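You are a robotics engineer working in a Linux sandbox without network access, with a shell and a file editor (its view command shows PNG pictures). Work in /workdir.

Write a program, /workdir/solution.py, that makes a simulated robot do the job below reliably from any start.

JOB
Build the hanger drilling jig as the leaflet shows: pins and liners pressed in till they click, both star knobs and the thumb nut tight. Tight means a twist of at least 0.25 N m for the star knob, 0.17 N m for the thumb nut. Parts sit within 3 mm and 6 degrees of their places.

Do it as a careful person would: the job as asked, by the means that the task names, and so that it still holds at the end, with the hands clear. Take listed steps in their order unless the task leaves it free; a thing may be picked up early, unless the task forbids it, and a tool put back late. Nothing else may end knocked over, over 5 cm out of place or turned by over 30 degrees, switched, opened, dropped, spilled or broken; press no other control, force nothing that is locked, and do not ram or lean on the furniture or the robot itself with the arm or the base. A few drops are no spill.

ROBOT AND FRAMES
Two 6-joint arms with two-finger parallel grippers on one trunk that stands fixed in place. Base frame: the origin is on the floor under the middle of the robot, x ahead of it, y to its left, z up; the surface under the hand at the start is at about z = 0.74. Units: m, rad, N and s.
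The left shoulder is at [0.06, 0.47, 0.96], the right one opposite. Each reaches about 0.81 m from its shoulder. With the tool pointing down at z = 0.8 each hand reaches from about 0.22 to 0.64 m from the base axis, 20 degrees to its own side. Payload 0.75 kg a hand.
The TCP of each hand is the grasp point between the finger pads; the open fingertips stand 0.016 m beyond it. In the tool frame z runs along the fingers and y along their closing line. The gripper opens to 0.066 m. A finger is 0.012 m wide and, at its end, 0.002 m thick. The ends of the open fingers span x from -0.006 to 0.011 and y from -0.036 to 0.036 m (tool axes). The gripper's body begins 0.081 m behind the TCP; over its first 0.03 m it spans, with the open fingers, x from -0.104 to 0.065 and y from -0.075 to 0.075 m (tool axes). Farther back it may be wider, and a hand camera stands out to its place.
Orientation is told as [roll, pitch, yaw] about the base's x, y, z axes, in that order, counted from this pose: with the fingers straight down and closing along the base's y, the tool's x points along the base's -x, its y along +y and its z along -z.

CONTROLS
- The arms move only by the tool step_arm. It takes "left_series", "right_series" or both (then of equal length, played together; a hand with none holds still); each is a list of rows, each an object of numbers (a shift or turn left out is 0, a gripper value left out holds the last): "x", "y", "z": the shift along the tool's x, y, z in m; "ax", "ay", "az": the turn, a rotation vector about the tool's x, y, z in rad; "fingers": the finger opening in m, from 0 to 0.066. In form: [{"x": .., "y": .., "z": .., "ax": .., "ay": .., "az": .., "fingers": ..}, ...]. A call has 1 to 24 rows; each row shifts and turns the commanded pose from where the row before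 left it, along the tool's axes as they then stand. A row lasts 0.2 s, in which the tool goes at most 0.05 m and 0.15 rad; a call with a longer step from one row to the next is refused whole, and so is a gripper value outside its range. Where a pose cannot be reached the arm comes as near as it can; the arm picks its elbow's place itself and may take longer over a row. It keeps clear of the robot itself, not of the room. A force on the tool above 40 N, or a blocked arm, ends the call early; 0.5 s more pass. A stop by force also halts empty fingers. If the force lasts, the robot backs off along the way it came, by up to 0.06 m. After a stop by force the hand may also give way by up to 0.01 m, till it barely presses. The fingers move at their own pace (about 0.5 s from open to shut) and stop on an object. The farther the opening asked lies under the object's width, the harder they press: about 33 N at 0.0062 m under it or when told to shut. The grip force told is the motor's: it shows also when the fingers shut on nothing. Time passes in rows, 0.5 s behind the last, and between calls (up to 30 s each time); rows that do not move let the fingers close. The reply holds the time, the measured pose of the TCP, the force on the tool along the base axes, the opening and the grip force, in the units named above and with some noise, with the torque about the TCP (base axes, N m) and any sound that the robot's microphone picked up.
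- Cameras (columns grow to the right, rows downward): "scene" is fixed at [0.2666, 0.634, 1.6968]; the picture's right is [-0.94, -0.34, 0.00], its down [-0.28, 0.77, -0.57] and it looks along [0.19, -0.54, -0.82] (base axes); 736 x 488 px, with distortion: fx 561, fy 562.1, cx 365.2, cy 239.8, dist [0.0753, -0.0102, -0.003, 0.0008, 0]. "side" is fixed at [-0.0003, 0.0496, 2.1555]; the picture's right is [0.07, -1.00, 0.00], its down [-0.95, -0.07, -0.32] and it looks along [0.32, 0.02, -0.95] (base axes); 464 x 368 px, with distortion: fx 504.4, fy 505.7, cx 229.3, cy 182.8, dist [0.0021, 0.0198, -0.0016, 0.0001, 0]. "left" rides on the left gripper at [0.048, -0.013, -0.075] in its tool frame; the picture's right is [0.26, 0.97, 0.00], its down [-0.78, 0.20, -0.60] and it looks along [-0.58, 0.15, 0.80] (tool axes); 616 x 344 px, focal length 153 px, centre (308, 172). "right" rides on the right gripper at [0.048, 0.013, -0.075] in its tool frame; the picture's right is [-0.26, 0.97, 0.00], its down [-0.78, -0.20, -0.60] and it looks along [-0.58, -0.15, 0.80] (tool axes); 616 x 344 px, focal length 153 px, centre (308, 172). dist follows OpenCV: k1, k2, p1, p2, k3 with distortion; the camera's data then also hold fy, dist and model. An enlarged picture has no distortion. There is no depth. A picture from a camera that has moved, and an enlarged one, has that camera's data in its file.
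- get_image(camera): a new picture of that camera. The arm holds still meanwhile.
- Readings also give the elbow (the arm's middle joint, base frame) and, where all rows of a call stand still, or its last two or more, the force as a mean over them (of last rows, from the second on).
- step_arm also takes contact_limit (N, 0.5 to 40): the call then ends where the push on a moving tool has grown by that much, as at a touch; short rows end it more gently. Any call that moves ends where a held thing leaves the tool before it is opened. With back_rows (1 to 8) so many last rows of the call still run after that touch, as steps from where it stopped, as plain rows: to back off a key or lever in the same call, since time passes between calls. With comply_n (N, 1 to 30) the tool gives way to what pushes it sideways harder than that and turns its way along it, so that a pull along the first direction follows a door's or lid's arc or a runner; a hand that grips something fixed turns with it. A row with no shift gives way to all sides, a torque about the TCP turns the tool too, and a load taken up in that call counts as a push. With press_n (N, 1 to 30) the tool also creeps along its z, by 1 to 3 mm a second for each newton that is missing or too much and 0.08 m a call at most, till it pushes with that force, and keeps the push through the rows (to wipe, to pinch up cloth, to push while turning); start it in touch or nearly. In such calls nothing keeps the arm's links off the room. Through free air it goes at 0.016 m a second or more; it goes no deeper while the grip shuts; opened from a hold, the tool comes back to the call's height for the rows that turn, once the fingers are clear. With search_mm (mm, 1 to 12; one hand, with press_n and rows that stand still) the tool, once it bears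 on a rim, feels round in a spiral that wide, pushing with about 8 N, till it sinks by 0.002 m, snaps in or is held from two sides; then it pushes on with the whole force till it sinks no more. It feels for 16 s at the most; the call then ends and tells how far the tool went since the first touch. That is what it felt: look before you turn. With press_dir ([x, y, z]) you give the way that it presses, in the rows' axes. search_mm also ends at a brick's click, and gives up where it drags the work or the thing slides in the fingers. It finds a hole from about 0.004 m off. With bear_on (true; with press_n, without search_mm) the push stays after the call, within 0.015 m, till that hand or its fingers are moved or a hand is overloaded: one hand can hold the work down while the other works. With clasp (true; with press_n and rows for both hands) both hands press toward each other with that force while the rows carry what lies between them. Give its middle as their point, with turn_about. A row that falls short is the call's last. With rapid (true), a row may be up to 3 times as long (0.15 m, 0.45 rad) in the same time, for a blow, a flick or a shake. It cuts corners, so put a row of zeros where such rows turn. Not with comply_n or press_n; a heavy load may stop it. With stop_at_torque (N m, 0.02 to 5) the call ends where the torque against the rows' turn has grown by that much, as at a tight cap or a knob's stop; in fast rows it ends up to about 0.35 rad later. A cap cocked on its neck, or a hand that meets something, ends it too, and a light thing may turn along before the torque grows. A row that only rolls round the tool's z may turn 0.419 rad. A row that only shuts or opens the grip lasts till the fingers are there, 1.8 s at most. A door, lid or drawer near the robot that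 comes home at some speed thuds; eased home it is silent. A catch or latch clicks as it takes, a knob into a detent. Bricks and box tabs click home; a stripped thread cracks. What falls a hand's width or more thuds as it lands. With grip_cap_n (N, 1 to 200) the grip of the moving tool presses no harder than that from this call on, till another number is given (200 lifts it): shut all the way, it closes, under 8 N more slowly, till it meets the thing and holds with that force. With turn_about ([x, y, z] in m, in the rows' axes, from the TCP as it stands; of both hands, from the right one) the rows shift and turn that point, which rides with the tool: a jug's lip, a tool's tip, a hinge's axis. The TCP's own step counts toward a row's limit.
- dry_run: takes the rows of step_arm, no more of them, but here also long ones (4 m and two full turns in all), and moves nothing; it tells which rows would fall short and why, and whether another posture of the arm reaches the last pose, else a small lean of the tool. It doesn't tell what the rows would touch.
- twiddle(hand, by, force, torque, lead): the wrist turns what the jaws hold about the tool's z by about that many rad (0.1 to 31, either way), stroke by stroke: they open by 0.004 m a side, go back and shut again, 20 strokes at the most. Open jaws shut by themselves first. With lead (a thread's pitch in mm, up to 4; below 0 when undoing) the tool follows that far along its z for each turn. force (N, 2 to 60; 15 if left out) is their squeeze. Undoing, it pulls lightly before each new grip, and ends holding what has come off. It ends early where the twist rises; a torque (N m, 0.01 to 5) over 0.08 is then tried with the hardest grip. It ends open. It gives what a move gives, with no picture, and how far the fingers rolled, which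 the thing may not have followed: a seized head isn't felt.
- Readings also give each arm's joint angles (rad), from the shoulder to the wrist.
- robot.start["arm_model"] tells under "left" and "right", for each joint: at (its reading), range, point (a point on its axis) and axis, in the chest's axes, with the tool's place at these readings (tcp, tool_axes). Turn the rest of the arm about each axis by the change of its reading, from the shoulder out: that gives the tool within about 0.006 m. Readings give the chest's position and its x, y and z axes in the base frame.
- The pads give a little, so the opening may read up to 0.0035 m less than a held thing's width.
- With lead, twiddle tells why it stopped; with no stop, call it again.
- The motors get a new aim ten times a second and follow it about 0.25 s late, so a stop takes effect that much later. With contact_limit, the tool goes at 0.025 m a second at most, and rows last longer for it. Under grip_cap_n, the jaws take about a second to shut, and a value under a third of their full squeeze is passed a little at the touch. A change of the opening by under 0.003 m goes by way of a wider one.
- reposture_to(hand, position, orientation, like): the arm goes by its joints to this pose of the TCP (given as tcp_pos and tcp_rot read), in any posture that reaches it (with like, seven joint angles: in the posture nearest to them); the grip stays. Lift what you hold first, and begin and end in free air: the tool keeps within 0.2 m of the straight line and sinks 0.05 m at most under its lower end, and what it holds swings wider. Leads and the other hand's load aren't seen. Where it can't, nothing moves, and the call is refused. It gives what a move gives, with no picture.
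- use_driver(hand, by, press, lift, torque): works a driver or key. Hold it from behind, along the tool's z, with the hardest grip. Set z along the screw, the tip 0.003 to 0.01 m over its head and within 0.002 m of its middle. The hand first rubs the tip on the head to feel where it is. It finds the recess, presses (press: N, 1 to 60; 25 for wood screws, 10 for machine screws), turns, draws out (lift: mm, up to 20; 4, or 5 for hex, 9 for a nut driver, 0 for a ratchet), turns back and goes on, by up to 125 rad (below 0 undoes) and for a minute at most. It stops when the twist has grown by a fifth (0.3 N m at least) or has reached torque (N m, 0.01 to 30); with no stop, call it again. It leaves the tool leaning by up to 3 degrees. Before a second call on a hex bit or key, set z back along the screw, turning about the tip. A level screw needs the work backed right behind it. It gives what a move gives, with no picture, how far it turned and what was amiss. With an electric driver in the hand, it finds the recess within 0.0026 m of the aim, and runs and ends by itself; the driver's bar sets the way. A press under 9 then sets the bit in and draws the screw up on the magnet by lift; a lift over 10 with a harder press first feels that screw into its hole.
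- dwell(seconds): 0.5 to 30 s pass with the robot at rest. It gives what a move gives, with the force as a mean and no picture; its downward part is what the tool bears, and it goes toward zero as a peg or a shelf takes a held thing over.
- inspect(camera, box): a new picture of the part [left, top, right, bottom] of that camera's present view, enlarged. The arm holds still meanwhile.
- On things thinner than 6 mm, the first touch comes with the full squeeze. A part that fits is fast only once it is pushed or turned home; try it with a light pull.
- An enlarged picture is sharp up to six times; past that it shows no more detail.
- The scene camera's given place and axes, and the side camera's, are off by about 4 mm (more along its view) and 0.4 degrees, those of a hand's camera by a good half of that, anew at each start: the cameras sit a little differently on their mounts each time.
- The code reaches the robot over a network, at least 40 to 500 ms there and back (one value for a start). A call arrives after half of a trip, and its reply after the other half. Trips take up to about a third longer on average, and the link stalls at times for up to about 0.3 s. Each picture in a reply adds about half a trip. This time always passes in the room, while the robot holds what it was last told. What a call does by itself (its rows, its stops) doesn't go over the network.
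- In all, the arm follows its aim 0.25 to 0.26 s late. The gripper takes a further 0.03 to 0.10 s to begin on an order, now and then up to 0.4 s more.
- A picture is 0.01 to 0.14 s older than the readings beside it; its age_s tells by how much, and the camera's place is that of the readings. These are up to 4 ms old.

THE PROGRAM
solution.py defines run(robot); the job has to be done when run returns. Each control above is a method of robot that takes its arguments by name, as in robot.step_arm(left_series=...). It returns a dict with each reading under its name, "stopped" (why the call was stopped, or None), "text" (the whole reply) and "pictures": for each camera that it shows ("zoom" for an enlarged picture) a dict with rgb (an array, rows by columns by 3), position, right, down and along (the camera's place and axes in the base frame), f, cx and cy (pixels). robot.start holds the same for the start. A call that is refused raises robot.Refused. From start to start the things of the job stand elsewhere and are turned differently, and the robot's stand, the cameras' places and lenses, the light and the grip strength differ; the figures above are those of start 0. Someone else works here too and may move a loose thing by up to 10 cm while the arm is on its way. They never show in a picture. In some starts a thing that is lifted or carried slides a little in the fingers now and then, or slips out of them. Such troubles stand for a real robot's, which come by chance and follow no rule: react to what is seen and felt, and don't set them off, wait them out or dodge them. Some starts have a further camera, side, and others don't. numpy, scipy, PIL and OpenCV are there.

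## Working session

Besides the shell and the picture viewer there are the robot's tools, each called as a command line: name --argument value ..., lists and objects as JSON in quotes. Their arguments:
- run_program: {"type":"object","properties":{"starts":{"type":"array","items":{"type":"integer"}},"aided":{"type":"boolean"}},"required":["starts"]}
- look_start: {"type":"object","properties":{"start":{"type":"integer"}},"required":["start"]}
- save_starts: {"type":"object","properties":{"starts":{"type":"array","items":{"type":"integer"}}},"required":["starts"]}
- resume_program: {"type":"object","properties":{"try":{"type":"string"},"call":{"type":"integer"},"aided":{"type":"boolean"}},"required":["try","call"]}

Start 0 reads:
time_s: 0.0
left_tcp_pos: [0.2625, 0.1242, 1.094]
left_tcp_rot: [0.018, 0.014, 0.0]
left_contact_force: [0.3, 2.0, -0.7]
left_ft_torque: [0.0, 0.0, -0.01]
left_width: 0.0661
left_grip_force: 0.1
left_joint angles: [1.04, 0.168, 0.0, 1.243, 0.003, 1.754, 1.038]
left_elbow: [0.1151, 0.376, 1.2462]
right_tcp_pos: [0.3232, -0.1417, 0.989]
right_tcp_rot: [-0.016, 0.014, 0.002]
right_contact_force: [0.3, -0.3, 0.3]
right_ft_torque: [0.0, -0.03, 0.0]
right_width: 0.0661
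right_grip_force: 0.1
right_joint angles: [0.895, 0.239, 0.0, 1.496, 0.002, 1.429, 0.892]
right_elbow: [0.1408, -0.3691, 1.2369]
chest position: [-0.0001, -0.0002, 0.96]
chest axes: [[1.0, 0.0, 0.0], [0.0, 1.0, 0.0], [0.0, 0.0, 1.0]]
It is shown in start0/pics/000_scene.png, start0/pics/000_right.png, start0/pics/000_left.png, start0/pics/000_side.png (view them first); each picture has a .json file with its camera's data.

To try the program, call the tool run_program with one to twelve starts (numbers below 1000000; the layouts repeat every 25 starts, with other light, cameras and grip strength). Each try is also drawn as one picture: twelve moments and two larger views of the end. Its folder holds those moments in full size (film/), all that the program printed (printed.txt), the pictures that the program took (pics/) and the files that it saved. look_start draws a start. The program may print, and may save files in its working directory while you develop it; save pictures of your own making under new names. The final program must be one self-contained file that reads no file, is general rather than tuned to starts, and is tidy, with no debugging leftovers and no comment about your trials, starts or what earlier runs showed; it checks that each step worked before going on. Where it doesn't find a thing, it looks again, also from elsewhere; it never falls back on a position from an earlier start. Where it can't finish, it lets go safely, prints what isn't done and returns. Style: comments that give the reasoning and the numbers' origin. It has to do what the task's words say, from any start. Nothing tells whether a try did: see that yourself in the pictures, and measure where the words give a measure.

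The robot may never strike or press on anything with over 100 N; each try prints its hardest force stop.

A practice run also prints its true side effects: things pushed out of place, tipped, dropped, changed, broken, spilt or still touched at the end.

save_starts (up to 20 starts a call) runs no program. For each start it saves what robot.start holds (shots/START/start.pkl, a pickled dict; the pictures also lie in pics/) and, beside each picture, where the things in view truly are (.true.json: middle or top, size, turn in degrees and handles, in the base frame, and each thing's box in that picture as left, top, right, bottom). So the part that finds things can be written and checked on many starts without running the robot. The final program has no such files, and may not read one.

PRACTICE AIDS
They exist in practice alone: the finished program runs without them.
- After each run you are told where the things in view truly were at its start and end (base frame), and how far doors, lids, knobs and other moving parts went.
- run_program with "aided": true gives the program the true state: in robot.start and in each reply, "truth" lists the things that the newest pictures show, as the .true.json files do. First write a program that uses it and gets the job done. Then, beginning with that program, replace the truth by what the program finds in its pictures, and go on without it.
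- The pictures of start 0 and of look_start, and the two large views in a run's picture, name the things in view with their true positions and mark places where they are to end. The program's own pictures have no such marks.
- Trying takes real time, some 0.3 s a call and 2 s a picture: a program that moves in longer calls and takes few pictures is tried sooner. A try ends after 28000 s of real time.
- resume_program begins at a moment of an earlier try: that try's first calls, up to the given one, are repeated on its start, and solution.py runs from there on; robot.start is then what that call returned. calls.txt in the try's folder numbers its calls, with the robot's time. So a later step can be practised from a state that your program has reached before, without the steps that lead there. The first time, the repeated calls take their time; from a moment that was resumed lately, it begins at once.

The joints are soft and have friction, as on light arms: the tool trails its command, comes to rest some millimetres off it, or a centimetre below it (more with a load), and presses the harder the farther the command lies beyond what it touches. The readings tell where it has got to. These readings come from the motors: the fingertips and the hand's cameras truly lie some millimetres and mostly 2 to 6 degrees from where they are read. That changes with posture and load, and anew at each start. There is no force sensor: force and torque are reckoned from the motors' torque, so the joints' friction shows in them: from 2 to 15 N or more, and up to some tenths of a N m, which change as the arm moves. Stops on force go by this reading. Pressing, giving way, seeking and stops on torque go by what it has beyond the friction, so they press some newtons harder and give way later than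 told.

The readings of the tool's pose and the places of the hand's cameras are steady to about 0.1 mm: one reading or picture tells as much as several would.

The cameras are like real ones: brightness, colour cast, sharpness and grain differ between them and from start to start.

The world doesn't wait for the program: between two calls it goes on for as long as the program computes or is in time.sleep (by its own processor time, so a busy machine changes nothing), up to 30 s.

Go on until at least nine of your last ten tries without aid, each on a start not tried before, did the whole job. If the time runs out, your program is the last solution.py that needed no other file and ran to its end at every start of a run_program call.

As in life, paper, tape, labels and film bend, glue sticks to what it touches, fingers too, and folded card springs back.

```bash
cd /workdir; ls -laR . | head -50; cat start0/pics/*.json; nproc; free -g; python3 -V; pip list 2>/dev/null
```

```text
.:
total 16
drwxr-xr-x  4 agent agent 4096 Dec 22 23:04 .
drwxr-xr-x 22 root  root  4096 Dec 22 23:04 ..
drwxr-xr-x  2 agent agent 4096 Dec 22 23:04 pics
drwxr-xr-x  3 agent agent 4096 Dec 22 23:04 start0

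./pics:
total 8
drwxr-xr-x 2 agent agent 4096 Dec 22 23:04 .
drwxr-xr-x 4 agent agent 4096 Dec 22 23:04 ..

./start0:
total 12
drwxr-xr-x 3 agent agent 4096 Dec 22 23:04 .
drwxr-xr-x 4 agent agent 4096 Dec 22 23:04 ..
drwxr-xr-x 2 agent agent 4096 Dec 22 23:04 pics

./start0/pics:
total 1320
drwxr-xr-x 2 agent agent   4096 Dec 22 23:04 .
drwxr-xr-x 3 agent agent   4096 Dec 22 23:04 ..
-rw-r--r-- 1 agent agent    194 Jan  1  1970 000_left.json
-rw-r--r-- 1 agent agent 272854 Jan  1  1970 000_left.png
-rw-r--r-- 1 agent agent    201 Jan  1  1970 000_right.json
-rw-r--r-- 1 agent agent 303096 Jan  1  1970 000_right.png
-rw-r--r-- 1 agent agent    275 Jan  1  1970 000_scene.json
-rw-r--r-- 1 agent agent 503223 Jan  1  1970 000_scene.png
-rw-r--r-- 1 agent agent    276 Jan  1  1970 000_side.json
-rw-r--r-- 1 agent agent 245109 Jan  1  1970 000_side.png
{"position": [0.216, 0.1114, 1.1704], "right": [-0.255, 0.9667, 0.0218], "down": [0.784, 0.1935, 0.5899], "along": [0.566, 0.1675, -0.8071], "f": 153.4, "cx": 308.0, "cy": 172.0, "age_s": 0.115}{"position": [0.2771, -0.1288, 1.0648], "right": [0.2538, 0.9671, -0.0186], "down": [0.7847, -0.1946, 0.5886], "along": [0.5656, -0.1639, -0.8082], "f": 153.4, "cx": 308.0, "cy": 172.0, "age_s": 0.114}{"position": [0.2666, 0.634, 1.6968], "right": [-0.9417, -0.3365, 0.0], "down": [-0.2762, 0.7729, -0.5713], "along": [0.1923, -0.538, -0.8207], "f": 561.0, "cx": 365.2, "cy": 239.8, "fy": 562.1, "dist": [0.0753, -0.0102, -0.003, 0.0008, 0], "model": "radial", "age_s": 0.103}{"position": [-0.0003, 0.0496, 2.1555], "right": [0.0692, -0.9976, 0.0], "down": [-0.9463, -0.0657, -0.3165], "along": [0.3157, 0.0219, -0.9486], "f": 504.4, "cx": 229.3, "cy": 182.8, "fy": 505.7, "dist": [0.0021, 0.0198, -0.0016, 0.0001, 0], "model": "radial", "age_s":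 0.12}2
               total        used        free      shared  buff/cache   available
Mem:               3           0           3           0           0           3
Swap:              0           0           0
Python 3.13.15
```

View /workdir/start0/pics/000_scene.png

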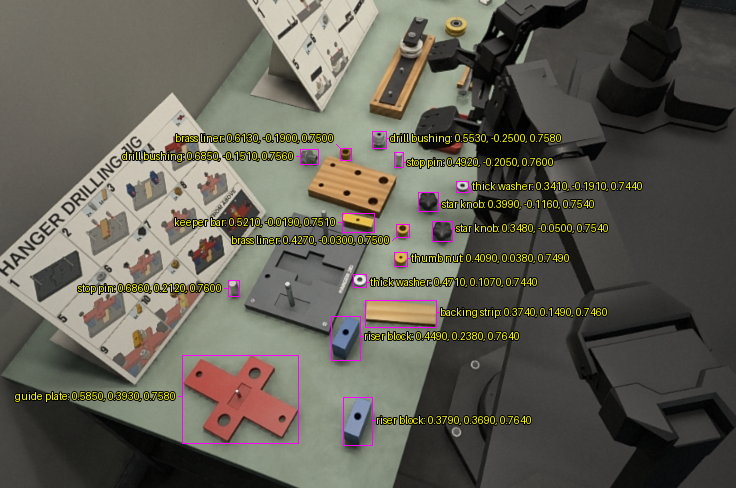

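View /workdir/start0/pics/000_right.png

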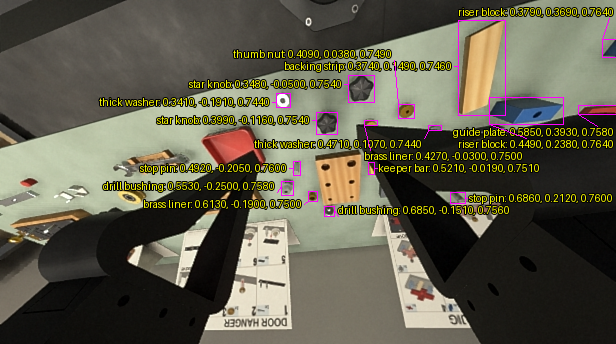

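View /workdir/start0/pics/000_left.png

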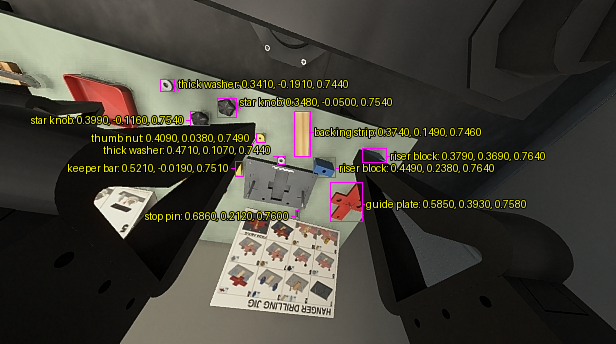

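View /workdir/start0/pics/000_side.png

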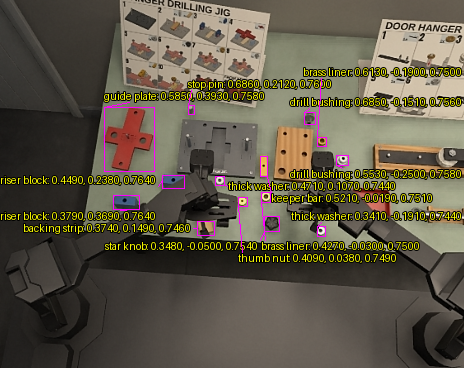

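save_starts --starts '[0,1,2,3,4,5,6,7,8,9,10,11,12,13,14,15,16,17,18,19]'

```text
shots/0: start.pkl, pics/000_scene.true.json, pics/000_right.true.json, pics/000_left.true.json, pics/000_side.true.json
shots/1: start.pkl, pics/000_scene.true.json, pics/000_right.true.json, pics/000_left.true.json, pics/000_side.true.json
shots/2: start.pkl, pics/000_scene.true.json, pics/000_right.true.json, pics/000_left.true.json, pics/000_side.true.json
shots/3: start.pkl, pics/000_scene.true.json, pics/000_right.true.json, pics/000_left.true.json, pics/000_side.true.json
shots/4: start.pkl, pics/000_scene.true.json, pics/000_right.true.json, pics/000_left.true.json, pics/000_side.true.json
shots/5: start.pkl, pics/000_scene.true.json, pics/000_right.true.json, pics/000_left.true.json, pics/000_side.true.json
shots/6: start.pkl, pics/000_scene.true.json, pics/000_right.true.json, pics/000_left.true.json, pics/000_side.true.json
shots/7: start.pkl, pics/000_scene.true.json, pics/000_right.true.json, pics/000_left.true.json, pics/000_side.true.json
shots/8: start.pkl, pics/000_scene.true.json, pics/000_right.true.json, pics/000_left.true.json, pics/000_side.true.json
shots/9: start.pkl, pics/000_scene.true.json, pics/000_right.true.json, pics/000_left.true.json, pics/000_side.true.json
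shots/10: start.pkl, pics/000_scene.true.json, pics/000_right.true.json, pics/000_left.true.json, pics/000_side.true.json
shots/11: start.pkl, pics/000_scene.true.json, pics/000_right.true.json, pics/000_left.true.json, pics/000_side.true.json
shots/12: start.pkl, pics/000_scene.true.json, pics/000_right.true.json, pics/000_left.true.json, pics/000_side.true.json
shots/13: start.pkl, pics/000_scene.true.json, pics/000_right.true.json, pics/000_left.true.json, pics/000_side.true.json
shots/14: start.pkl, pics/000_scene.true.json, pics/000_right.true.json, pics/000_left.true.json, pics/000_side.true.json
shots/15: start.pkl, pics/000_scene.true.json, pics/000_right.true.json, pics/000_left.true.json, pics/000_side.true.json
shots/16: start.pkl, pics/000_scene.true.json, pics/000_right.true.json, pics/000_left.true.json, pics/000_side.true.json
shots/17: start.pkl, pics/000_scene.true.json, pics/000_right.true.json, pics/000_left.true.json, pics/000_side.true.json
shots/18: start.pkl, pics/000_scene.true.json, pics/000_right.true.json, pics/000_left.true.json, pics/000_side.true.json
shots/19: start.pkl, pics/000_scene.true.json, pics/000_right.true.json, pics/000_left.true.json, pics/000_side.true.json
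```

```bash
cd /workdir; cat > solution.py <<'EOF'
import numpy as np
from PIL import Image
def run(robot):
    s = robot.start
    print({k:v for k,v in s.items() if k not in('pictures',)})
    def z(cam, box, name):
        r = robot.inspect(camera=cam, box=box)
        p = r['pictures']['zoom']
        print(name, p['rgb'].shape, {k:v for k,v in p.items() if k!='rgb'})
        print(r['text'])
        Image.fromarray(p['rgb']).save(name+'.png')
    z('scene',[0,90,270,390],'leaf_scene')
    z('side',[115,0,275,115],'leaf_side')
    z('left',[205,205,345,320],'leaf_left')
    z('scene',[230,230,370,350],'base_scene')
    z('scene',[170,340,310,450],'plate_scene')
    z('scene',[290,120,480,280],'parts_scene')
EOF
```

```text
(no output)
```

run_program --starts '[0]' --aided true

```text
start 0: the program ran to its end; ended at 2 s after 6 calls; force stops 0; side effects: none; picture: runs/002_start0/film.png
truly, at the start (base frame, m): backing strip middle [0.374, 0.149, 0.746], turned 105.0 degrees; guide plate middle [0.585, 0.393, 0.758], turned 172.0 degrees; riser block middle [0.379, 0.369, 0.764], turned -1.0 degrees; thick washer middle [0.341, -0.191, 0.744], turned -39.0 degrees; drill bushing middle [0.685, -0.151, 0.756], turned -58.0 degrees; riser block middle [0.449, 0.238, 0.764], turned -5.0 degrees; thick washer middle [0.471, 0.107, 0.744], turned -178.0 degrees; drill bushing middle [0.553, -0.25, 0.758], turned 35.0 degrees; keeper bar middle [0.521, -0.019, 0.751], turned 94.0 degrees; stop pin middle [0.686, 0.212, 0.76], turned 21.0 degrees; star knob middle [0.399, -0.116, 0.754], turned 56.0 degrees; brass liner middle [0.427, -0.03, 0.75], turned -120.0 degrees; stop pin middle [0.492, -0.205, 0.76], turned 67.0 degrees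; star knob middle [0.348, -0.05, 0.754], turned -97.0 degrees; brass liner middle [0.613, -0.19, 0.75], turned -50.0 degrees; thumb nut middle [0.409, 0.038, 0.749], turned -148.0 degrees
truly, at the end (base frame, m): backing strip middle [0.374, 0.149, 0.746], turned 105.0 degrees; guide plate middle [0.585, 0.393, 0.758], turned 172.0 degrees; riser block middle [0.379, 0.369, 0.764], turned -1.0 degrees; thick washer middle [0.341, -0.191, 0.744], turned -39.0 degrees; drill bushing middle [0.685, -0.151, 0.756], turned -58.0 degrees; riser block middle [0.449, 0.238, 0.764], turned -5.0 degrees; thick washer middle [0.471, 0.107, 0.744], turned -178.0 degrees; drill bushing middle [0.553, -0.25, 0.758], turned 35.0 degrees; keeper bar middle [0.521, -0.019, 0.751], turned 94.0 degrees; stop pin middle [0.686, 0.212, 0.76], turned 21.0 degrees; star knob middle [0.399, -0.116, 0.754], turned 56.0 degrees; brass liner middle [0.427, -0.03, 0.75], turned -120.0 degrees; stop pin middle [0.492, -0.205, 0.76], turned 67.0 degrees; star knob middle [0.348, -0.05, 0.754], turned -97.0 degrees; brass liner middle [0.613, -0.19, 0.75], turned -50.0 degrees; thumb nut middle [0.409, 0.038, 0.749], turned -148.0 degrees
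, 1.22173], [0.0, 0.0], [0.03491, 3.10669], [-3.05433, 3.05433], [-1.8326, 2.19911], [-3.05433, 3.05433]], 'point': [[0.06, -0.47, -0.0481], [0.06, -0.47, 0.0], [0.06, -0.47, 0.0], [0.1407, -0.3694, 0.2773], [0.2642, -0.2155, 0.2448], [0.326, -0.1385, 0.2285], [0.3244, -0.1402, 0.1238]], 'axis': [[0.0, 0.0, 1.0], [-0.7799, 0.6259, 0.0], [0.0, 0.0, 0.0], [-0.7799, 0.6259, 0.0], [0.6175, 0.7695, -0.1628], [-0.7798, 0.626, 0.0015], [-0.0148, -0.016, -0.9998]], 'slides': [False, False, False, False, False, False, False], 'tcp': [0.3231, -0.1417, 0.0288], 'tool_axes': [[-0.9999, -0.0022, 0.014], [-0.0025, 0.9999, -0.016], [-0.014, -0.016, -0.9998]]}}}
leaf_scene (486, 736, 3) {'position': array([0.2666, 0.634 , 1.6968]), 'right': array([-0.9417, -0.3365,  0.    ]), 'down': array([-0.2762,  0.7729, -0.5713]), 'along': array([ 0.1923, -0.538 , -0.8207]), 'f': 917.9, 'cx': 608.9, 'cy': 242.1, 'age_s': 0.093}
1.64 times; it has an f, cx and cy of its own
leaf_side (374, 464, 3) {'position': array([-3.0000e-04,  4.9600e-02,  2.1555e+00]), 'right': array([ 0.0692, -0.9976,  0.    ]), 'down': array([-0.9463, -0.0657, -0.3165]), 'along': array([ 0.3157,  0.0219, -0.9486]), 'f': 1463.6, 'cx': 331.4, 'cy': 548.7, 'age_s': 0.121}
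2.90 times; it has an f, cx and cy of its own
leaf_left (344, 616, 3) {'position': array([0.2161, 0.1115, 1.1705]), 'right': array([-0.2552,  0.9666,  0.0245]), 'down': array([0.7839, 0.192 , 0.5904]), 'along': array([ 0.5661,  0.1699, -0.8067]), 'f': 459.0, 'cx': 406.7, 'cy': -98.7, 'age_s': 0.121}
2.99 times; it has an f, cx and cy of its own
base_scene (486, 736, 3) {'position': array([0.2666, 0.634 , 1.6968]), 'right': array([-0.9417, -0.3365,  0.    ]), 'down': array([-0.2762,  0.7729, -0.5713]), 'along': array([ 0.1923, -0.538 , -0.8207]), 'f': 2280.2, 'cx': 632.0, 'cy': 39.7, 'age_s': 0.11}
4.06 times; it has an f, cx and cy of its own
plate_scene (486, 736, 3) {'position': array([0.2666, 0.634 , 1.6968]), 'right': array([-0.9417, -0.3365,  0.    ]), 'down': array([-0.2762,  0.7729, -0.5713]), 'along': array([ 0.1923, -0.538 , -0.8207]), 'f': 2503.7, 'cx': 921.8, 'cy': -443.1, 'age_s': 0.112}
4.46 times; it has an f, cx and cy of its own
parts_scene (486, 736, 3) {'position': array([0.2666, 0.634 , 1.6968]), 'right': array([-0.9417, -0.3365,  0.    ]), 'down': array([-0.2762,  0.7729, -0.5713]), 'along': array([ 0.1923, -0.538 , -0.8207]), 'f': 1715.4, 'cx': 307.8, 'cy': 363.6, 'age_s': 0.117}
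3.06 times; it has an f, cx and cy of its own
```

```bash
cd /workdir; ls -R runs | head -50; cat runs/002_start0/printed.txt | head -c 9000; cat runs/002_start0/calls.txt
```

```text
runs:
002_start0

runs/002_start0:
base_scene.png
calls.txt
film
film.png
leaf_left.png
leaf_scene.png
leaf_side.png
parts_scene.png
pics
plate_scene.png
printed.txt
solution.py

runs/002_start0/film:
00_0s.png
01_0s.png
02_0s.png
03_0s.png
04_0s.png
05_0s.png
06_2s.png
07_2s.png
08_2s.png
09_2s.png
10_2s.png
11_2s.png

runs/002_start0/pics:
000_left.json
000_left.png
000_right.json
000_right.png
000_scene.json
000_scene.png
000_side.json
000_side.png
001_zoom.json
001_zoom.png
002_zoom.json
002_zoom.png
003_zoom.json
003_zoom.png
004_zoom.json
004_zoom.png
005_zoom.json
005_zoom.png
{'stopped': None, 'text': 'time_s: 0.0\nleft_tcp_pos: [0.2625, 0.1242, 1.094]\nleft_tcp_rot: [0.018, 0.014, 0.0]\nleft_contact_force: [0.3, 2.0, -0.7]\nleft_ft_torque: [0.0, 0.0, -0.01]\nleft_width: 0.0661\nleft_grip_force: 0.1\nleft_joint angles: [1.04, 0.168, 0.0, 1.243, 0.003, 1.754, 1.038]\nleft_elbow: [0.1151, 0.376, 1.2462]\nright_tcp_pos: [0.3232, -0.1417, 0.989]\nright_tcp_rot: [-0.016, 0.014, 0.002]\nright_contact_force: [0.3, -0.3, 0.3]\nright_ft_torque: [0.0, -0.03, 0.0]\nright_width: 0.0661\nright_grip_force: 0.1\nright_joint angles: [0.895, 0.239, 0.0, 1.496, 0.002, 1.429, 0.892]\nright_elbow: [0.1408, -0.3691, 1.2369]\nchest position: [-0.0001, -0.0002, 0.96]\nchest axes: [[1.0, 0.0, 0.0], [0.0, 1.0, 0.0], [0.0, 0.0, 1.0]]', 'time_s': 0.0, 'left_tcp_pos': [0.2625, 0.1242, 1.094], 'left_tcp_rot': [0.018, 0.014, 0.0], 'left_contact_force': [0.3, 2.0, -0.7], 'left_ft_torque': [0.0, 0.0, -0.01], 'left_width': 0.0661, 'left_grip_force': 0.1, 'left_joint angles': [1.04, 0.168, 0.0, 1.243, 0.003, 1.754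, 1.038], 'left_elbow': [0.1151, 0.376, 1.2462], 'right_tcp_pos': [0.3232, -0.1417, 0.989], 'right_tcp_rot': [-0.016, 0.014, 0.002], 'right_contact_force': [0.3, -0.3, 0.3], 'right_ft_torque': [0.0, -0.03, 0.0], 'right_width': 0.0661, 'right_grip_force': 0.1, 'right_joint angles': [0.895, 0.239, 0.0, 1.496, 0.002, 1.429, 0.892], 'right_elbow': [0.1408, -0.3691, 1.2369], 'chest position': [-0.0001, -0.0002, 0.96], 'chest axes': [[1.0, 0.0, 0.0], [0.0, 1.0, 0.0], [0.0, 0.0, 1.0]], 'truth': [{'name': 'backing strip', 'centre': [0.374, 0.149, 0.746], 'size': [0.04, 0.13, 0.012], 'yaw': 105.0, 'tilt': 0, 'foot_top_z': [0.74, 0.752]}, {'name': 'guide plate', 'centre': [0.585, 0.393, 0.758], 'size': [0.2, 0.14, 0.036], 'yaw': 172.0, 'tilt': 0, 'foot_top_z': [0.74, 0.776]}, {'name': 'riser block', 'centre': [0.379, 0.369, 0.764], 'size': [0.026, 0.06, 0.049], 'yaw': -1.0, 'tilt': 0, 'foot_top_z': [0.74, 0.789]}, {'name': 'thick washer', 'centre': [0.341, -0.191, 0.744], 'size': [0.025, 0.024, 0.008], 'yaw': -39.0, 'tilt': 0, 'foot_top_z': [0.74, 0.748]}, {'name': 'drill bushing', 'centre': [0.685, -0.151, 0.756], 'size': [0.032, 0.03, 0.037], 'yaw': -58.0, 'tilt': 105, 'foot_top_z': [0.732, 0.78]}, {'name': 'riser block', 'centre': [0.449, 0.238, 0.764], 'size': [0.026, 0.06, 0.049], 'yaw': -5.0, 'tilt': 0, 'foot_top_z': [0.74, 0.789]}, {'name': 'thick washer', 'centre': [0.471, 0.107, 0.744], 'size': [0.025, 0.024, 0.008], 'yaw': -178.0, 'tilt': 0, 'foot_top_z': [0.74, 0.748]}, {'name': 'drill bushing', 'centre': [0.553, -0.25, 0.758], 'size': [0.032, 0.03, 0.037], 'yaw': 35.0, 'tilt': 0, 'foot_top_z': [0.74, 0.777]}, {'name': 'keeper bar', 'centre': [0.521, -0.019, 0.751], 'size': [0.02, 0.064, 0.021], 'yaw': 94.0, 'tilt': 0, 'foot_top_z': [0.74, 0.761]}, {'name': 'stop pin',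 'centre': [0.686, 0.212, 0.76], 'size': [0.016, 0.016, 0.04], 'yaw': 21.0, 'tilt': 0, 'foot_top_z': [0.74, 0.78]}, {'name': 'star knob', 'centre': [0.399, -0.116, 0.754], 'size': [0.041, 0.039, 0.028], 'yaw': 56.0, 'tilt': 0, 'foot_top_z': [0.74, 0.768]}, {'name': 'brass liner', 'centre': [0.427, -0.03, 0.75], 'size': [0.026, 0.025, 0.02], 'yaw': -120.0, 'tilt': 0, 'foot_top_z': [0.74, 0.759]}, {'name': 'stop pin', 'centre': [0.492, -0.205, 0.76], 'size': [0.016, 0.016, 0.04], 'yaw': 67.0, 'tilt': 0, 'foot_top_z': [0.74, 0.78]}, {'name': 'star knob', 'centre': [0.348, -0.05, 0.754], 'size': [0.041, 0.039, 0.028], 'yaw': -97.0, 'tilt': 0, 'foot_top_z': [0.74, 0.768]}, {'name': 'brass liner', 'centre': [0.613, -0.19, 0.75], 'size': [0.026, 0.025, 0.02], 'yaw': -50.0, 'tilt': 0, 'foot_top_z': [0.74, 0.759]}, {'name': 'thumb nut', 'centre': [0.409, 0.038, 0.749], 'size': [0.025, 0.024, 0.018], 'yaw': -148.0, 'tilt': 0, 'foot_top_z': [0.74, 0.758]}], 'arm_model': {'left': {'at': [1.03969, 0.16808, 0.0, 1.24285, 0.00279, 1.75336, 1.0383], 'range': [[-3.05433, 3.05433], [-1.81514, 1.22173], [0.0, 0.0], [0.03491, 3.10669], [-3.05433, 3.05433], [-1.8326, 2.19911], [-3.05433, 3.05433]], 'point': [[0.06, 0.47, -0.048], [0.06, 0.47, 0.0], [0.06, 0.47, 0.0], [0.1152, 0.3761, 0.2858], [0.2152, 0.2059, 0.3176], [0.2652, 0.1207, 0.3336], [0.2637, 0.1227, 0.2288]], 'axis': [[0.0, 0.0, -1.0], [0.8622, 0.5065, 0.0], [0.0, 0.0, 0.0], [0.8622, 0.5065, 0.0], [-0.5001, 0.8512, -0.1592], [0.8624, 0.5061, -0.0028], [0.0139, -0.0182, 0.9997]], 'slides': [False, False, False, False, False, False, False], 'tcp': [0.2625, 0.1244, 0.1339], 'tool_axes': [[-0.9999, 0.0008, 0.0131], [0.0011, 0.9998, 0.0182], [-0.0131, 0.0182, -0.9997]]}, 'right': {'at': [0.89448, 0.23946, 0.0, 1.49487, 0.00157, 1.42908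, 0.89117], 'range': [[-3.05433, 3.05433], [-1.81514, 1.22173], [0.0, 0.0], [0.03491, 3.10669], [-3.05433, 3.05433], [-1.8326, 2.19911], [-3.05433, 3.05433]], 'point': [[0.06, -0.47, -0.0481], [0.06, -0.47, 0.0], [0.06, -0.47, 0.0], [0.1407, -0.3694, 0.2773], [0.2642, -0.2155, 0.2448], [0.326, -0.1385, 0.2285], [0.3244, -0.1402, 0.1238]], 'axis': [[0.0, 0.0, 1.0], [-0.7799, 0.6259, 0.0], [0.0, 0.0, 0.0], [-0.7799, 0.6259, 0.0], [0.6175, 0.7695, -0.1628], [-0.7798, 0.626, 0.0015], [-0.0148, -0.016, -0.9998]], 'slides': [False, False, False, False, False, False, False], 'tcp': [0.3231, -0.1417, 0.0288], 'tool_axes': [[-0.9999, -0.0022, 0.014], [-0.0025, 0.9999, -0.016], [-0.014, -0.016, -0.9998]]}}}
leaf_scene (486, 736, 3) {'position': array([0.2666, 0.634 , 1.6968]), 'right': array([-0.9417, -0.3365,  0.    ]), 'down': array([-0.2762,  0.7729, -0.5713]), 'along': array([ 0.1923, -0.538 , -0.8207]), 'f': 917.9, 'cx': 608.9, 'cy': 242.1, 'age_s': 0.093}
1.64 times; it has an f, cx and cy of its own
leaf_side (374, 464, 3) {'position': array([-3.0000e-04,  4.9600e-02,  2.1555e+00]), 'right': array([ 0.0692, -0.9976,  0.    ]), 'down': array([-0.9463, -0.0657, -0.3165]), 'along': array([ 0.3157,  0.0219, -0.9486]), 'f': 1463.6, 'cx': 331.4, 'cy': 548.7, 'age_s': 0.121}
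2.90 times; it has an f, cx and cy of its own
leaf_left (344, 616, 3) {'position': array([0.2161, 0.1115, 1.1705]), 'right': array([-0.2552,  0.9666,  0.0245]), 'down': array([0.7839, 0.192 , 0.5904]), 'along': array([ 0.5661,  0.1699, -0.8067]), 'f': 459.0, 'cx': 406.7, 'cy': -98.7, 'age_s': 0.121}
2.99 times; it has an f, cx and cy of its own
base_scene (486, 736, 3) {'position': array([0.2666, 0.634 , 1.6968]), 'right': array([-0.9417, -0.3365,  0.    ]), 'down': array([-0.2762,  0.7729, -0.5713]), 'along': array([ 0.1923, -0.538 , -0.8207]), 'f': 2280.2, 'cx': 632.0, 'cy': 39.7, 'age_s': 0.11}
4.06 times; it has an f, cx and cy of its own
plate_scene (486, 736, 3) {'position': array([0.2666, 0.634 , 1.6968]), 'right': array([-0.9417, -0.3365,  0.    ]), 'down': array([-0.2762,  0.7729, -0.5713]), 'along': array([ 0.1923, -0.538 , -0.8207]), 'f': 2503.7, 'cx': 921.8, 'cy': -443.1, 'age_s': 0.112}
4.46 times; it has an f, cx and cy of its own
parts_scene (486, 736, 3) {'position': array([0.2666, 0.634 , 1.6968]), 'right': array([-0.9417, -0.3365,  0.    ]), 'down': array([-0.2762,  0.7729, -0.5713]), 'along': array([ 0.1923, -0.538 , -0.8207]), 'f': 1715.4, 'cx': 307.8, 'cy': 363.6, 'age_s': 0.117}
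3.06 times; it has an f, cx and cy of its own
1 0.1 s inspect
2 0.5 s inspect
3 0.8 s inspect
4 1.1 s inspect
5 1.5 s inspect
6 1.9 s inspect
```

View /workdir/runs/002_start0/film.png

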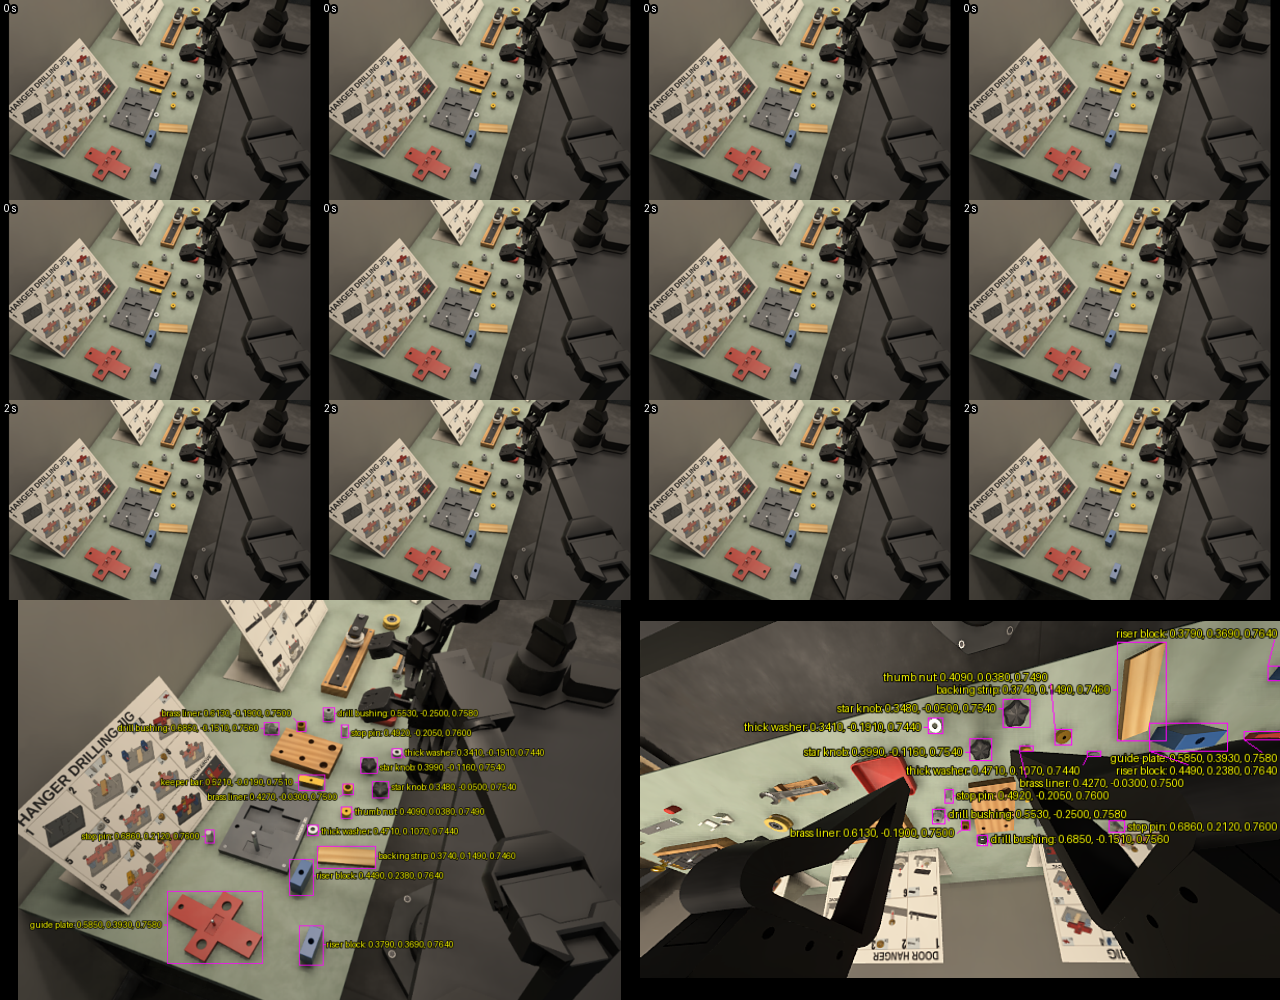

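View /workdir/runs/002_start0/leaf_side.png

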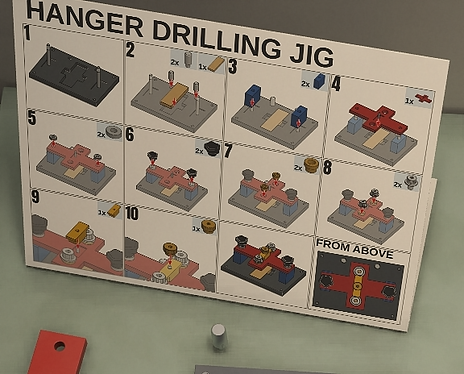

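View /workdir/runs/002_start0/base_scene.png

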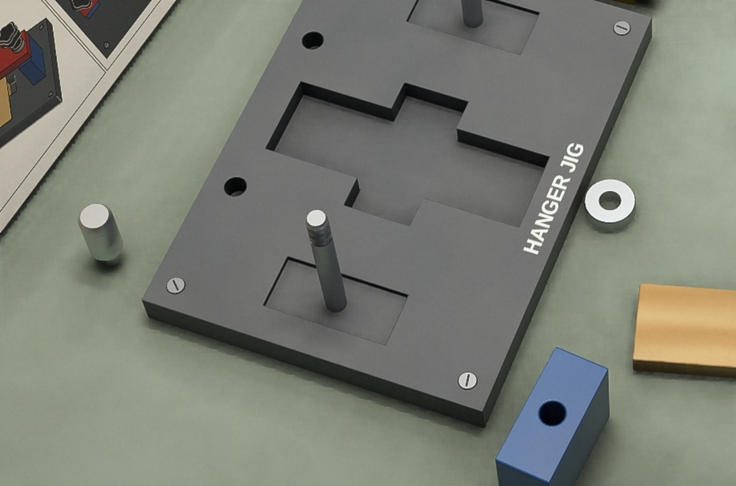

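View /workdir/runs/002_start0/plate_scene.png

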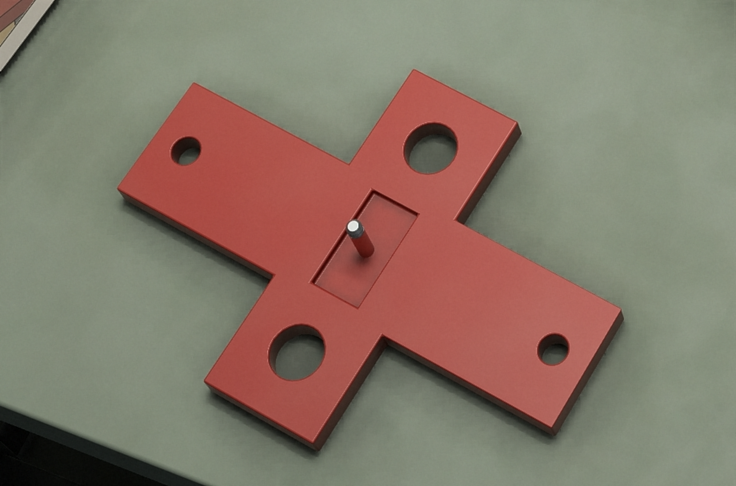

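View /workdir/runs/002_start0/parts_scene.png

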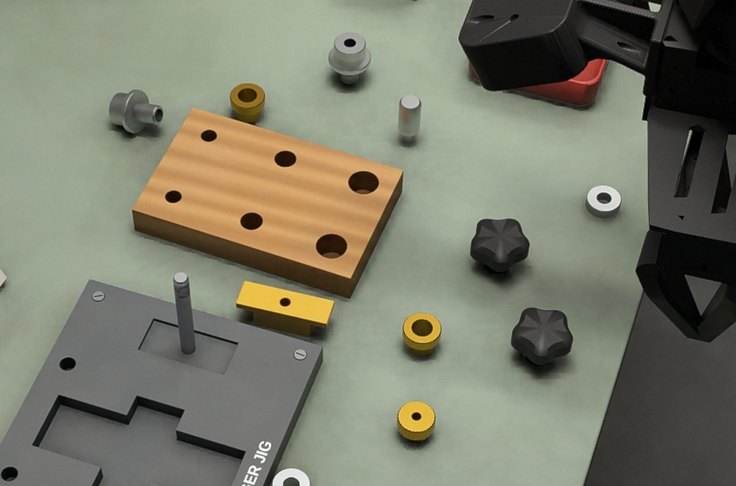

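```bash
cd /workdir; cat > solution.py <<'EOF'
import numpy as np
from PIL import Image
def run(robot):
    def z(cam, box, name):
        r = robot.inspect(camera=cam, box=box)
        p = r['pictures']['zoom']
        Image.fromarray(p['rgb']).save(name+'.png')
    z('scene',[20,200,140,310],'l1')
    z('scene',[90,130,210,230],'l2')
    z('scene',[130,170,260,280],'l3')
    z('scene',[60,260,180,370],'l4')
    z('scene',[130,220,250,310],'l5')
    z('side',[120,10,197,70],'s1')
    z('side',[190,15,267,75],'s2')
    z('side',[120,50,197,110],'s3')
    z('side',[190,55,267,115],'s4')
EOF
python3 - <<'EOF'
import pickle,numpy as np
from PIL import Image
ims=[]
for i in range(20):
    s=pickle.load(open(f'shots/{i}/start.pkl','rb'))
    print(i,list(s['pictures'].keys()), s['left_tcp_pos'], s['right_tcp_pos'], s['chest position'], np.round(s['pictures']['scene']['position'],3), np.round(s['pictures']['scene']['along'],2), s['pictures']['scene']['f'], s['pictures']['scene']['rgb'].shape, s['pictures']['left']['f'])
    ims.append(s['pictures']['scene']['rgb'])
for k in range(4):
    W=Image.new('RGB',(736*2,488*3))
    for j in range(6):
        if k*6+j<20: W.paste(Image.fromarray(ims[k*6+j]),((j%2)*736,(j//2)*488))
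    W.save(f'pics/ov{k}.png')
EOF
```

```text
0 ['scene', 'right', 'left', 'side'] [0.2625, 0.1242, 1.094] [0.3232, -0.1417, 0.989] [-0.0001, -0.0002, 0.96] [0.267 0.634 1.697] [ 0.19 -0.54 -0.82] 561.0 (488, 736, 3) 153.4
1 ['scene', 'right', 'left', 'side'] [0.3074, 0.1759, 1.0633] [0.3417, -0.0864, 1.0425] [-0.0001, -0.0, 0.9599] [0.172 0.754 1.581] [ 0.28 -0.59 -0.75] 494.4 (488, 736, 3) 153.4
2 ['scene', 'right', 'left', 'side'] [0.3278, 0.1322, 1.0096] [0.261, -0.125, 1.074] [0.0001, -0.0001, 0.9601] [0.115 1.04  1.631] [ 0.3  -0.72 -0.62] 656.4 (488, 736, 3) 153.4
3 ['scene', 'right', 'left', 'side'] [0.3409, 0.0906, 0.9873] [0.3577, -0.2732, 1.0274] [0.0, -0.0, 0.9602] [0.402 0.722 1.456] [ 0.05 -0.75 -0.66] 565.0 (488, 736, 3) 153.4
4 ['scene', 'right', 'left', 'side'] [0.2873, 0.0246, 1.0409] [0.4159, -0.3478, 1.0353] [0.0, -0.0001, 0.9601] [-0.098 -0.467  1.563] [ 0.51  0.48 -0.72] 575.8 (488, 736, 3) 153.4
5 ['scene', 'right', 'left', 'side'] [0.2878, -0.005, 0.9866] [0.3728, -0.3299, 1.1185] [0.0001, 0.0001, 0.9598] [ 0.196 -0.749  1.487] [ 0.3   0.58 -0.76] 656.4 (488, 736, 3) 153.4
6 ['scene', 'right', 'left', 'side'] [0.3524, 0.0238, 1.0071] [0.384, -0.3133, 1.0304] [0.0001, 0.0001, 0.9601] [-0.139  0.56   1.939] [ 0.36 -0.46 -0.81] 656.4 (488, 736, 3) 153.4
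7 ['scene', 'right', 'left', 'side'] [0.3499, 0.0451, 1.0313] [0.3428, -0.2392, 1.0372] [0.0, 0.0001, 0.9601] [0.08  0.769 1.375] [ 0.38 -0.76 -0.53] 617.1 (488, 736, 3) 153.4
8 ['scene', 'right', 'left', 'side'] [0.3439, 0.0811, 0.9874] [0.3506, -0.2273, 1.0812] [-0.0002, 0.0001, 0.9598] [ 0.19  -0.753  1.426] [ 0.29  0.74 -0.61] 570.9 (488, 736, 3) 153.4
9 ['scene', 'right', 'left', 'side'] [0.301, 0.1869, 1.1187] [0.2773, -0.079, 1.0669] [-0.0, 0.0001, 0.9601] [-0.062  1.119  1.572] [ 0.35 -0.78 -0.52] 656.4 (488, 736, 3) 153.4
10 ['scene', 'right', 'left', 'side'] [0.3415, 0.0916, 0.9877] [0.374, -0.2684, 1.0892] [-0.0002, 0.0001, 0.96] [0.688 0.746 1.453] [-0.3  -0.68 -0.67] 495.7 (488, 736, 3) 153.4
11 ['scene', 'right', 'left', 'side'] [0.351, 0.0376, 1.0097] [0.2966, -0.1939, 1.113] [-0.0002, 0.0001, 0.9602] [0.391 0.856 1.367] [ 0.02 -0.82 -0.57] 574.9 (488, 736, 3) 153.4
12 ['scene', 'right', 'left', 'side'] [0.2884, 0.0162, 1.0529] [0.3277, -0.261, 1.1195] [0.0, -0.0001, 0.9598] [0.41  0.479 1.692] [ 0.08 -0.52 -0.85] 504.8 (488, 736, 3) 153.4
13 ['scene', 'right', 'left', 'side'] [0.3517, 0.0188, 0.9861] [0.3656, -0.2725, 1.0894] [-0.0, -0.0001, 0.9598] [ 0.212 -0.796  1.443] [ 0.15  0.75 -0.64] 538.1 (488, 736, 3) 153.4
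14 ['scene', 'right', 'left', 'side'] [0.3494, 0.0447, 0.9868] [0.4572, -0.3838, 1.0141] [-0.0, 0.0, 0.9601] [0.141 0.817 1.48 ] [ 0.23 -0.74 -0.63] 571.4 (488, 736, 3) 153.4
15 ['scene', 'right', 'left', 'side'] [0.3514, 0.0302, 1.0232] [0.3593, -0.2991, 1.0723] [0.0001, 0.0, 0.9598] [ 0.78  -0.432  1.681] [-0.32  0.37 -0.87] 473.2 (488, 736, 3) 153.4
16 ['scene', 'right', 'left', 'side'] [0.3362, 0.109, 1.0375] [0.3715, -0.1898, 0.9891] [0.0, -0.0, 0.96] [0.807 0.802 1.85 ] [-0.31 -0.52 -0.8 ] 656.4 (488, 736, 3) 153.4
17 ['scene', 'right', 'left', 'side'] [0.2784, 0.08, 1.0577] [0.3563, -0.2182, 1.0243] [0.0, 0.0001, 0.9599] [0.048 0.731 1.394] [ 0.53 -0.65 -0.54] 656.4 (488, 736, 3) 153.4
18 ['scene', 'right', 'left', 'side'] [0.3121, 0.1679, 1.0891] [0.2606, -0.1238, 1.0843] [-0.0001, 0.0, 0.9601] [0.165 0.766 1.497] [ 0.31 -0.68 -0.66] 630.1 (488, 736, 3) 153.4
19 ['scene', 'right', 'left', 'side'] [0.2864, 0.0419, 1.0482] [0.317, -0.2733, 1.0915] [-0.0, -0.0, 0.9599] [0.32  0.748 1.504] [ 0.13 -0.72 -0.68] 512.2 (488, 736, 3) 153.4
```

run_program --starts '[0]' --aided true

```text
start 0: the program ran to its end; ended at 3 s after 9 calls; force stops 0; side effects: none; picture: runs/003_start0/film.png
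truly, at the start (base frame, m): backing strip middle [0.374, 0.149, 0.746], turned 105.0 degrees; guide plate middle [0.585, 0.393, 0.758], turned 172.0 degrees; riser block middle [0.379, 0.369, 0.764], turned -1.0 degrees; thick washer middle [0.341, -0.191, 0.744], turned -39.0 degrees; drill bushing middle [0.685, -0.151, 0.756], turned -58.0 degrees; riser block middle [0.449, 0.238, 0.764], turned -5.0 degrees; thick washer middle [0.471, 0.107, 0.744], turned -178.0 degrees; drill bushing middle [0.553, -0.25, 0.758], turned 35.0 degrees; keeper bar middle [0.521, -0.019, 0.751], turned 94.0 degrees; stop pin middle [0.686, 0.212, 0.76], turned 21.0 degrees; star knob middle [0.399, -0.116, 0.754], turned 56.0 degrees; brass liner middle [0.427, -0.03, 0.75], turned -120.0 degrees; stop pin middle [0.492, -0.205, 0.76], turned 67.0 degrees; star knob middle [0.348, -0.05, 0.754], turned -97.0 degrees; brass liner middle [0.613, -0.19, 0.75], turned -50.0 degrees; thumb nut middle [0.409, 0.038, 0.749], turned -148.0 degrees
truly, at the end (base frame, m): backing strip middle [0.374, 0.149, 0.746], turned 105.0 degrees; guide plate middle [0.585, 0.393, 0.758], turned 172.0 degrees; riser block middle [0.379, 0.369, 0.764], turned -1.0 degrees; thick washer middle [0.341, -0.191, 0.744], turned -39.0 degrees; drill bushing middle [0.685, -0.151, 0.756], turned -58.0 degrees; riser block middle [0.449, 0.238, 0.764], turned -5.0 degrees; thick washer middle [0.471, 0.107, 0.744], turned -178.0 degrees; drill bushing middle [0.553, -0.25, 0.758], turned 35.0 degrees; keeper bar middle [0.521, -0.019, 0.751], turned 94.0 degrees; stop pin middle [0.686, 0.212, 0.76], turned 21.0 degrees; star knob middle [0.399, -0.116, 0.754], turned 56.0 degrees; brass liner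 middle [0.427, -0.03, 0.75], turned -120.0 degrees; stop pin middle [0.492, -0.205, 0.76], turned 67.0 degrees; star knob middle [0.348, -0.05, 0.754], turned -97.0 degrees; brass liner middle [0.613, -0.19, 0.75], turned -50.0 degrees; thumb nut middle [0.409, 0.038, 0.749], turned -148.0 degrees
```

```bash
cd /workdir; python3 - <<'EOF'
from PIL import Image
d='runs/003_start0/'
W=Image.new('RGB',(464*2,374*2))
for j,n in enumerate(['s1','s2','s3','s4']):
    W.paste(Image.open(d+n+'.png'),((j%2)*464,(j//2)*374))
W=W.resize((W.width*3//2,W.height*3//2),Image.LANCZOS)
W.save('pics/leaf.png')
W=Image.new('RGB',(736*2,486*2))
for j,n in enumerate(['l1','l2','l4','l5']):
    W.paste(Image.open(d+n+'.png'),((j%2)*736,(j//2)*486))
W.save('pics/leaf2.png')
EOF
```

```text
(no output)
```

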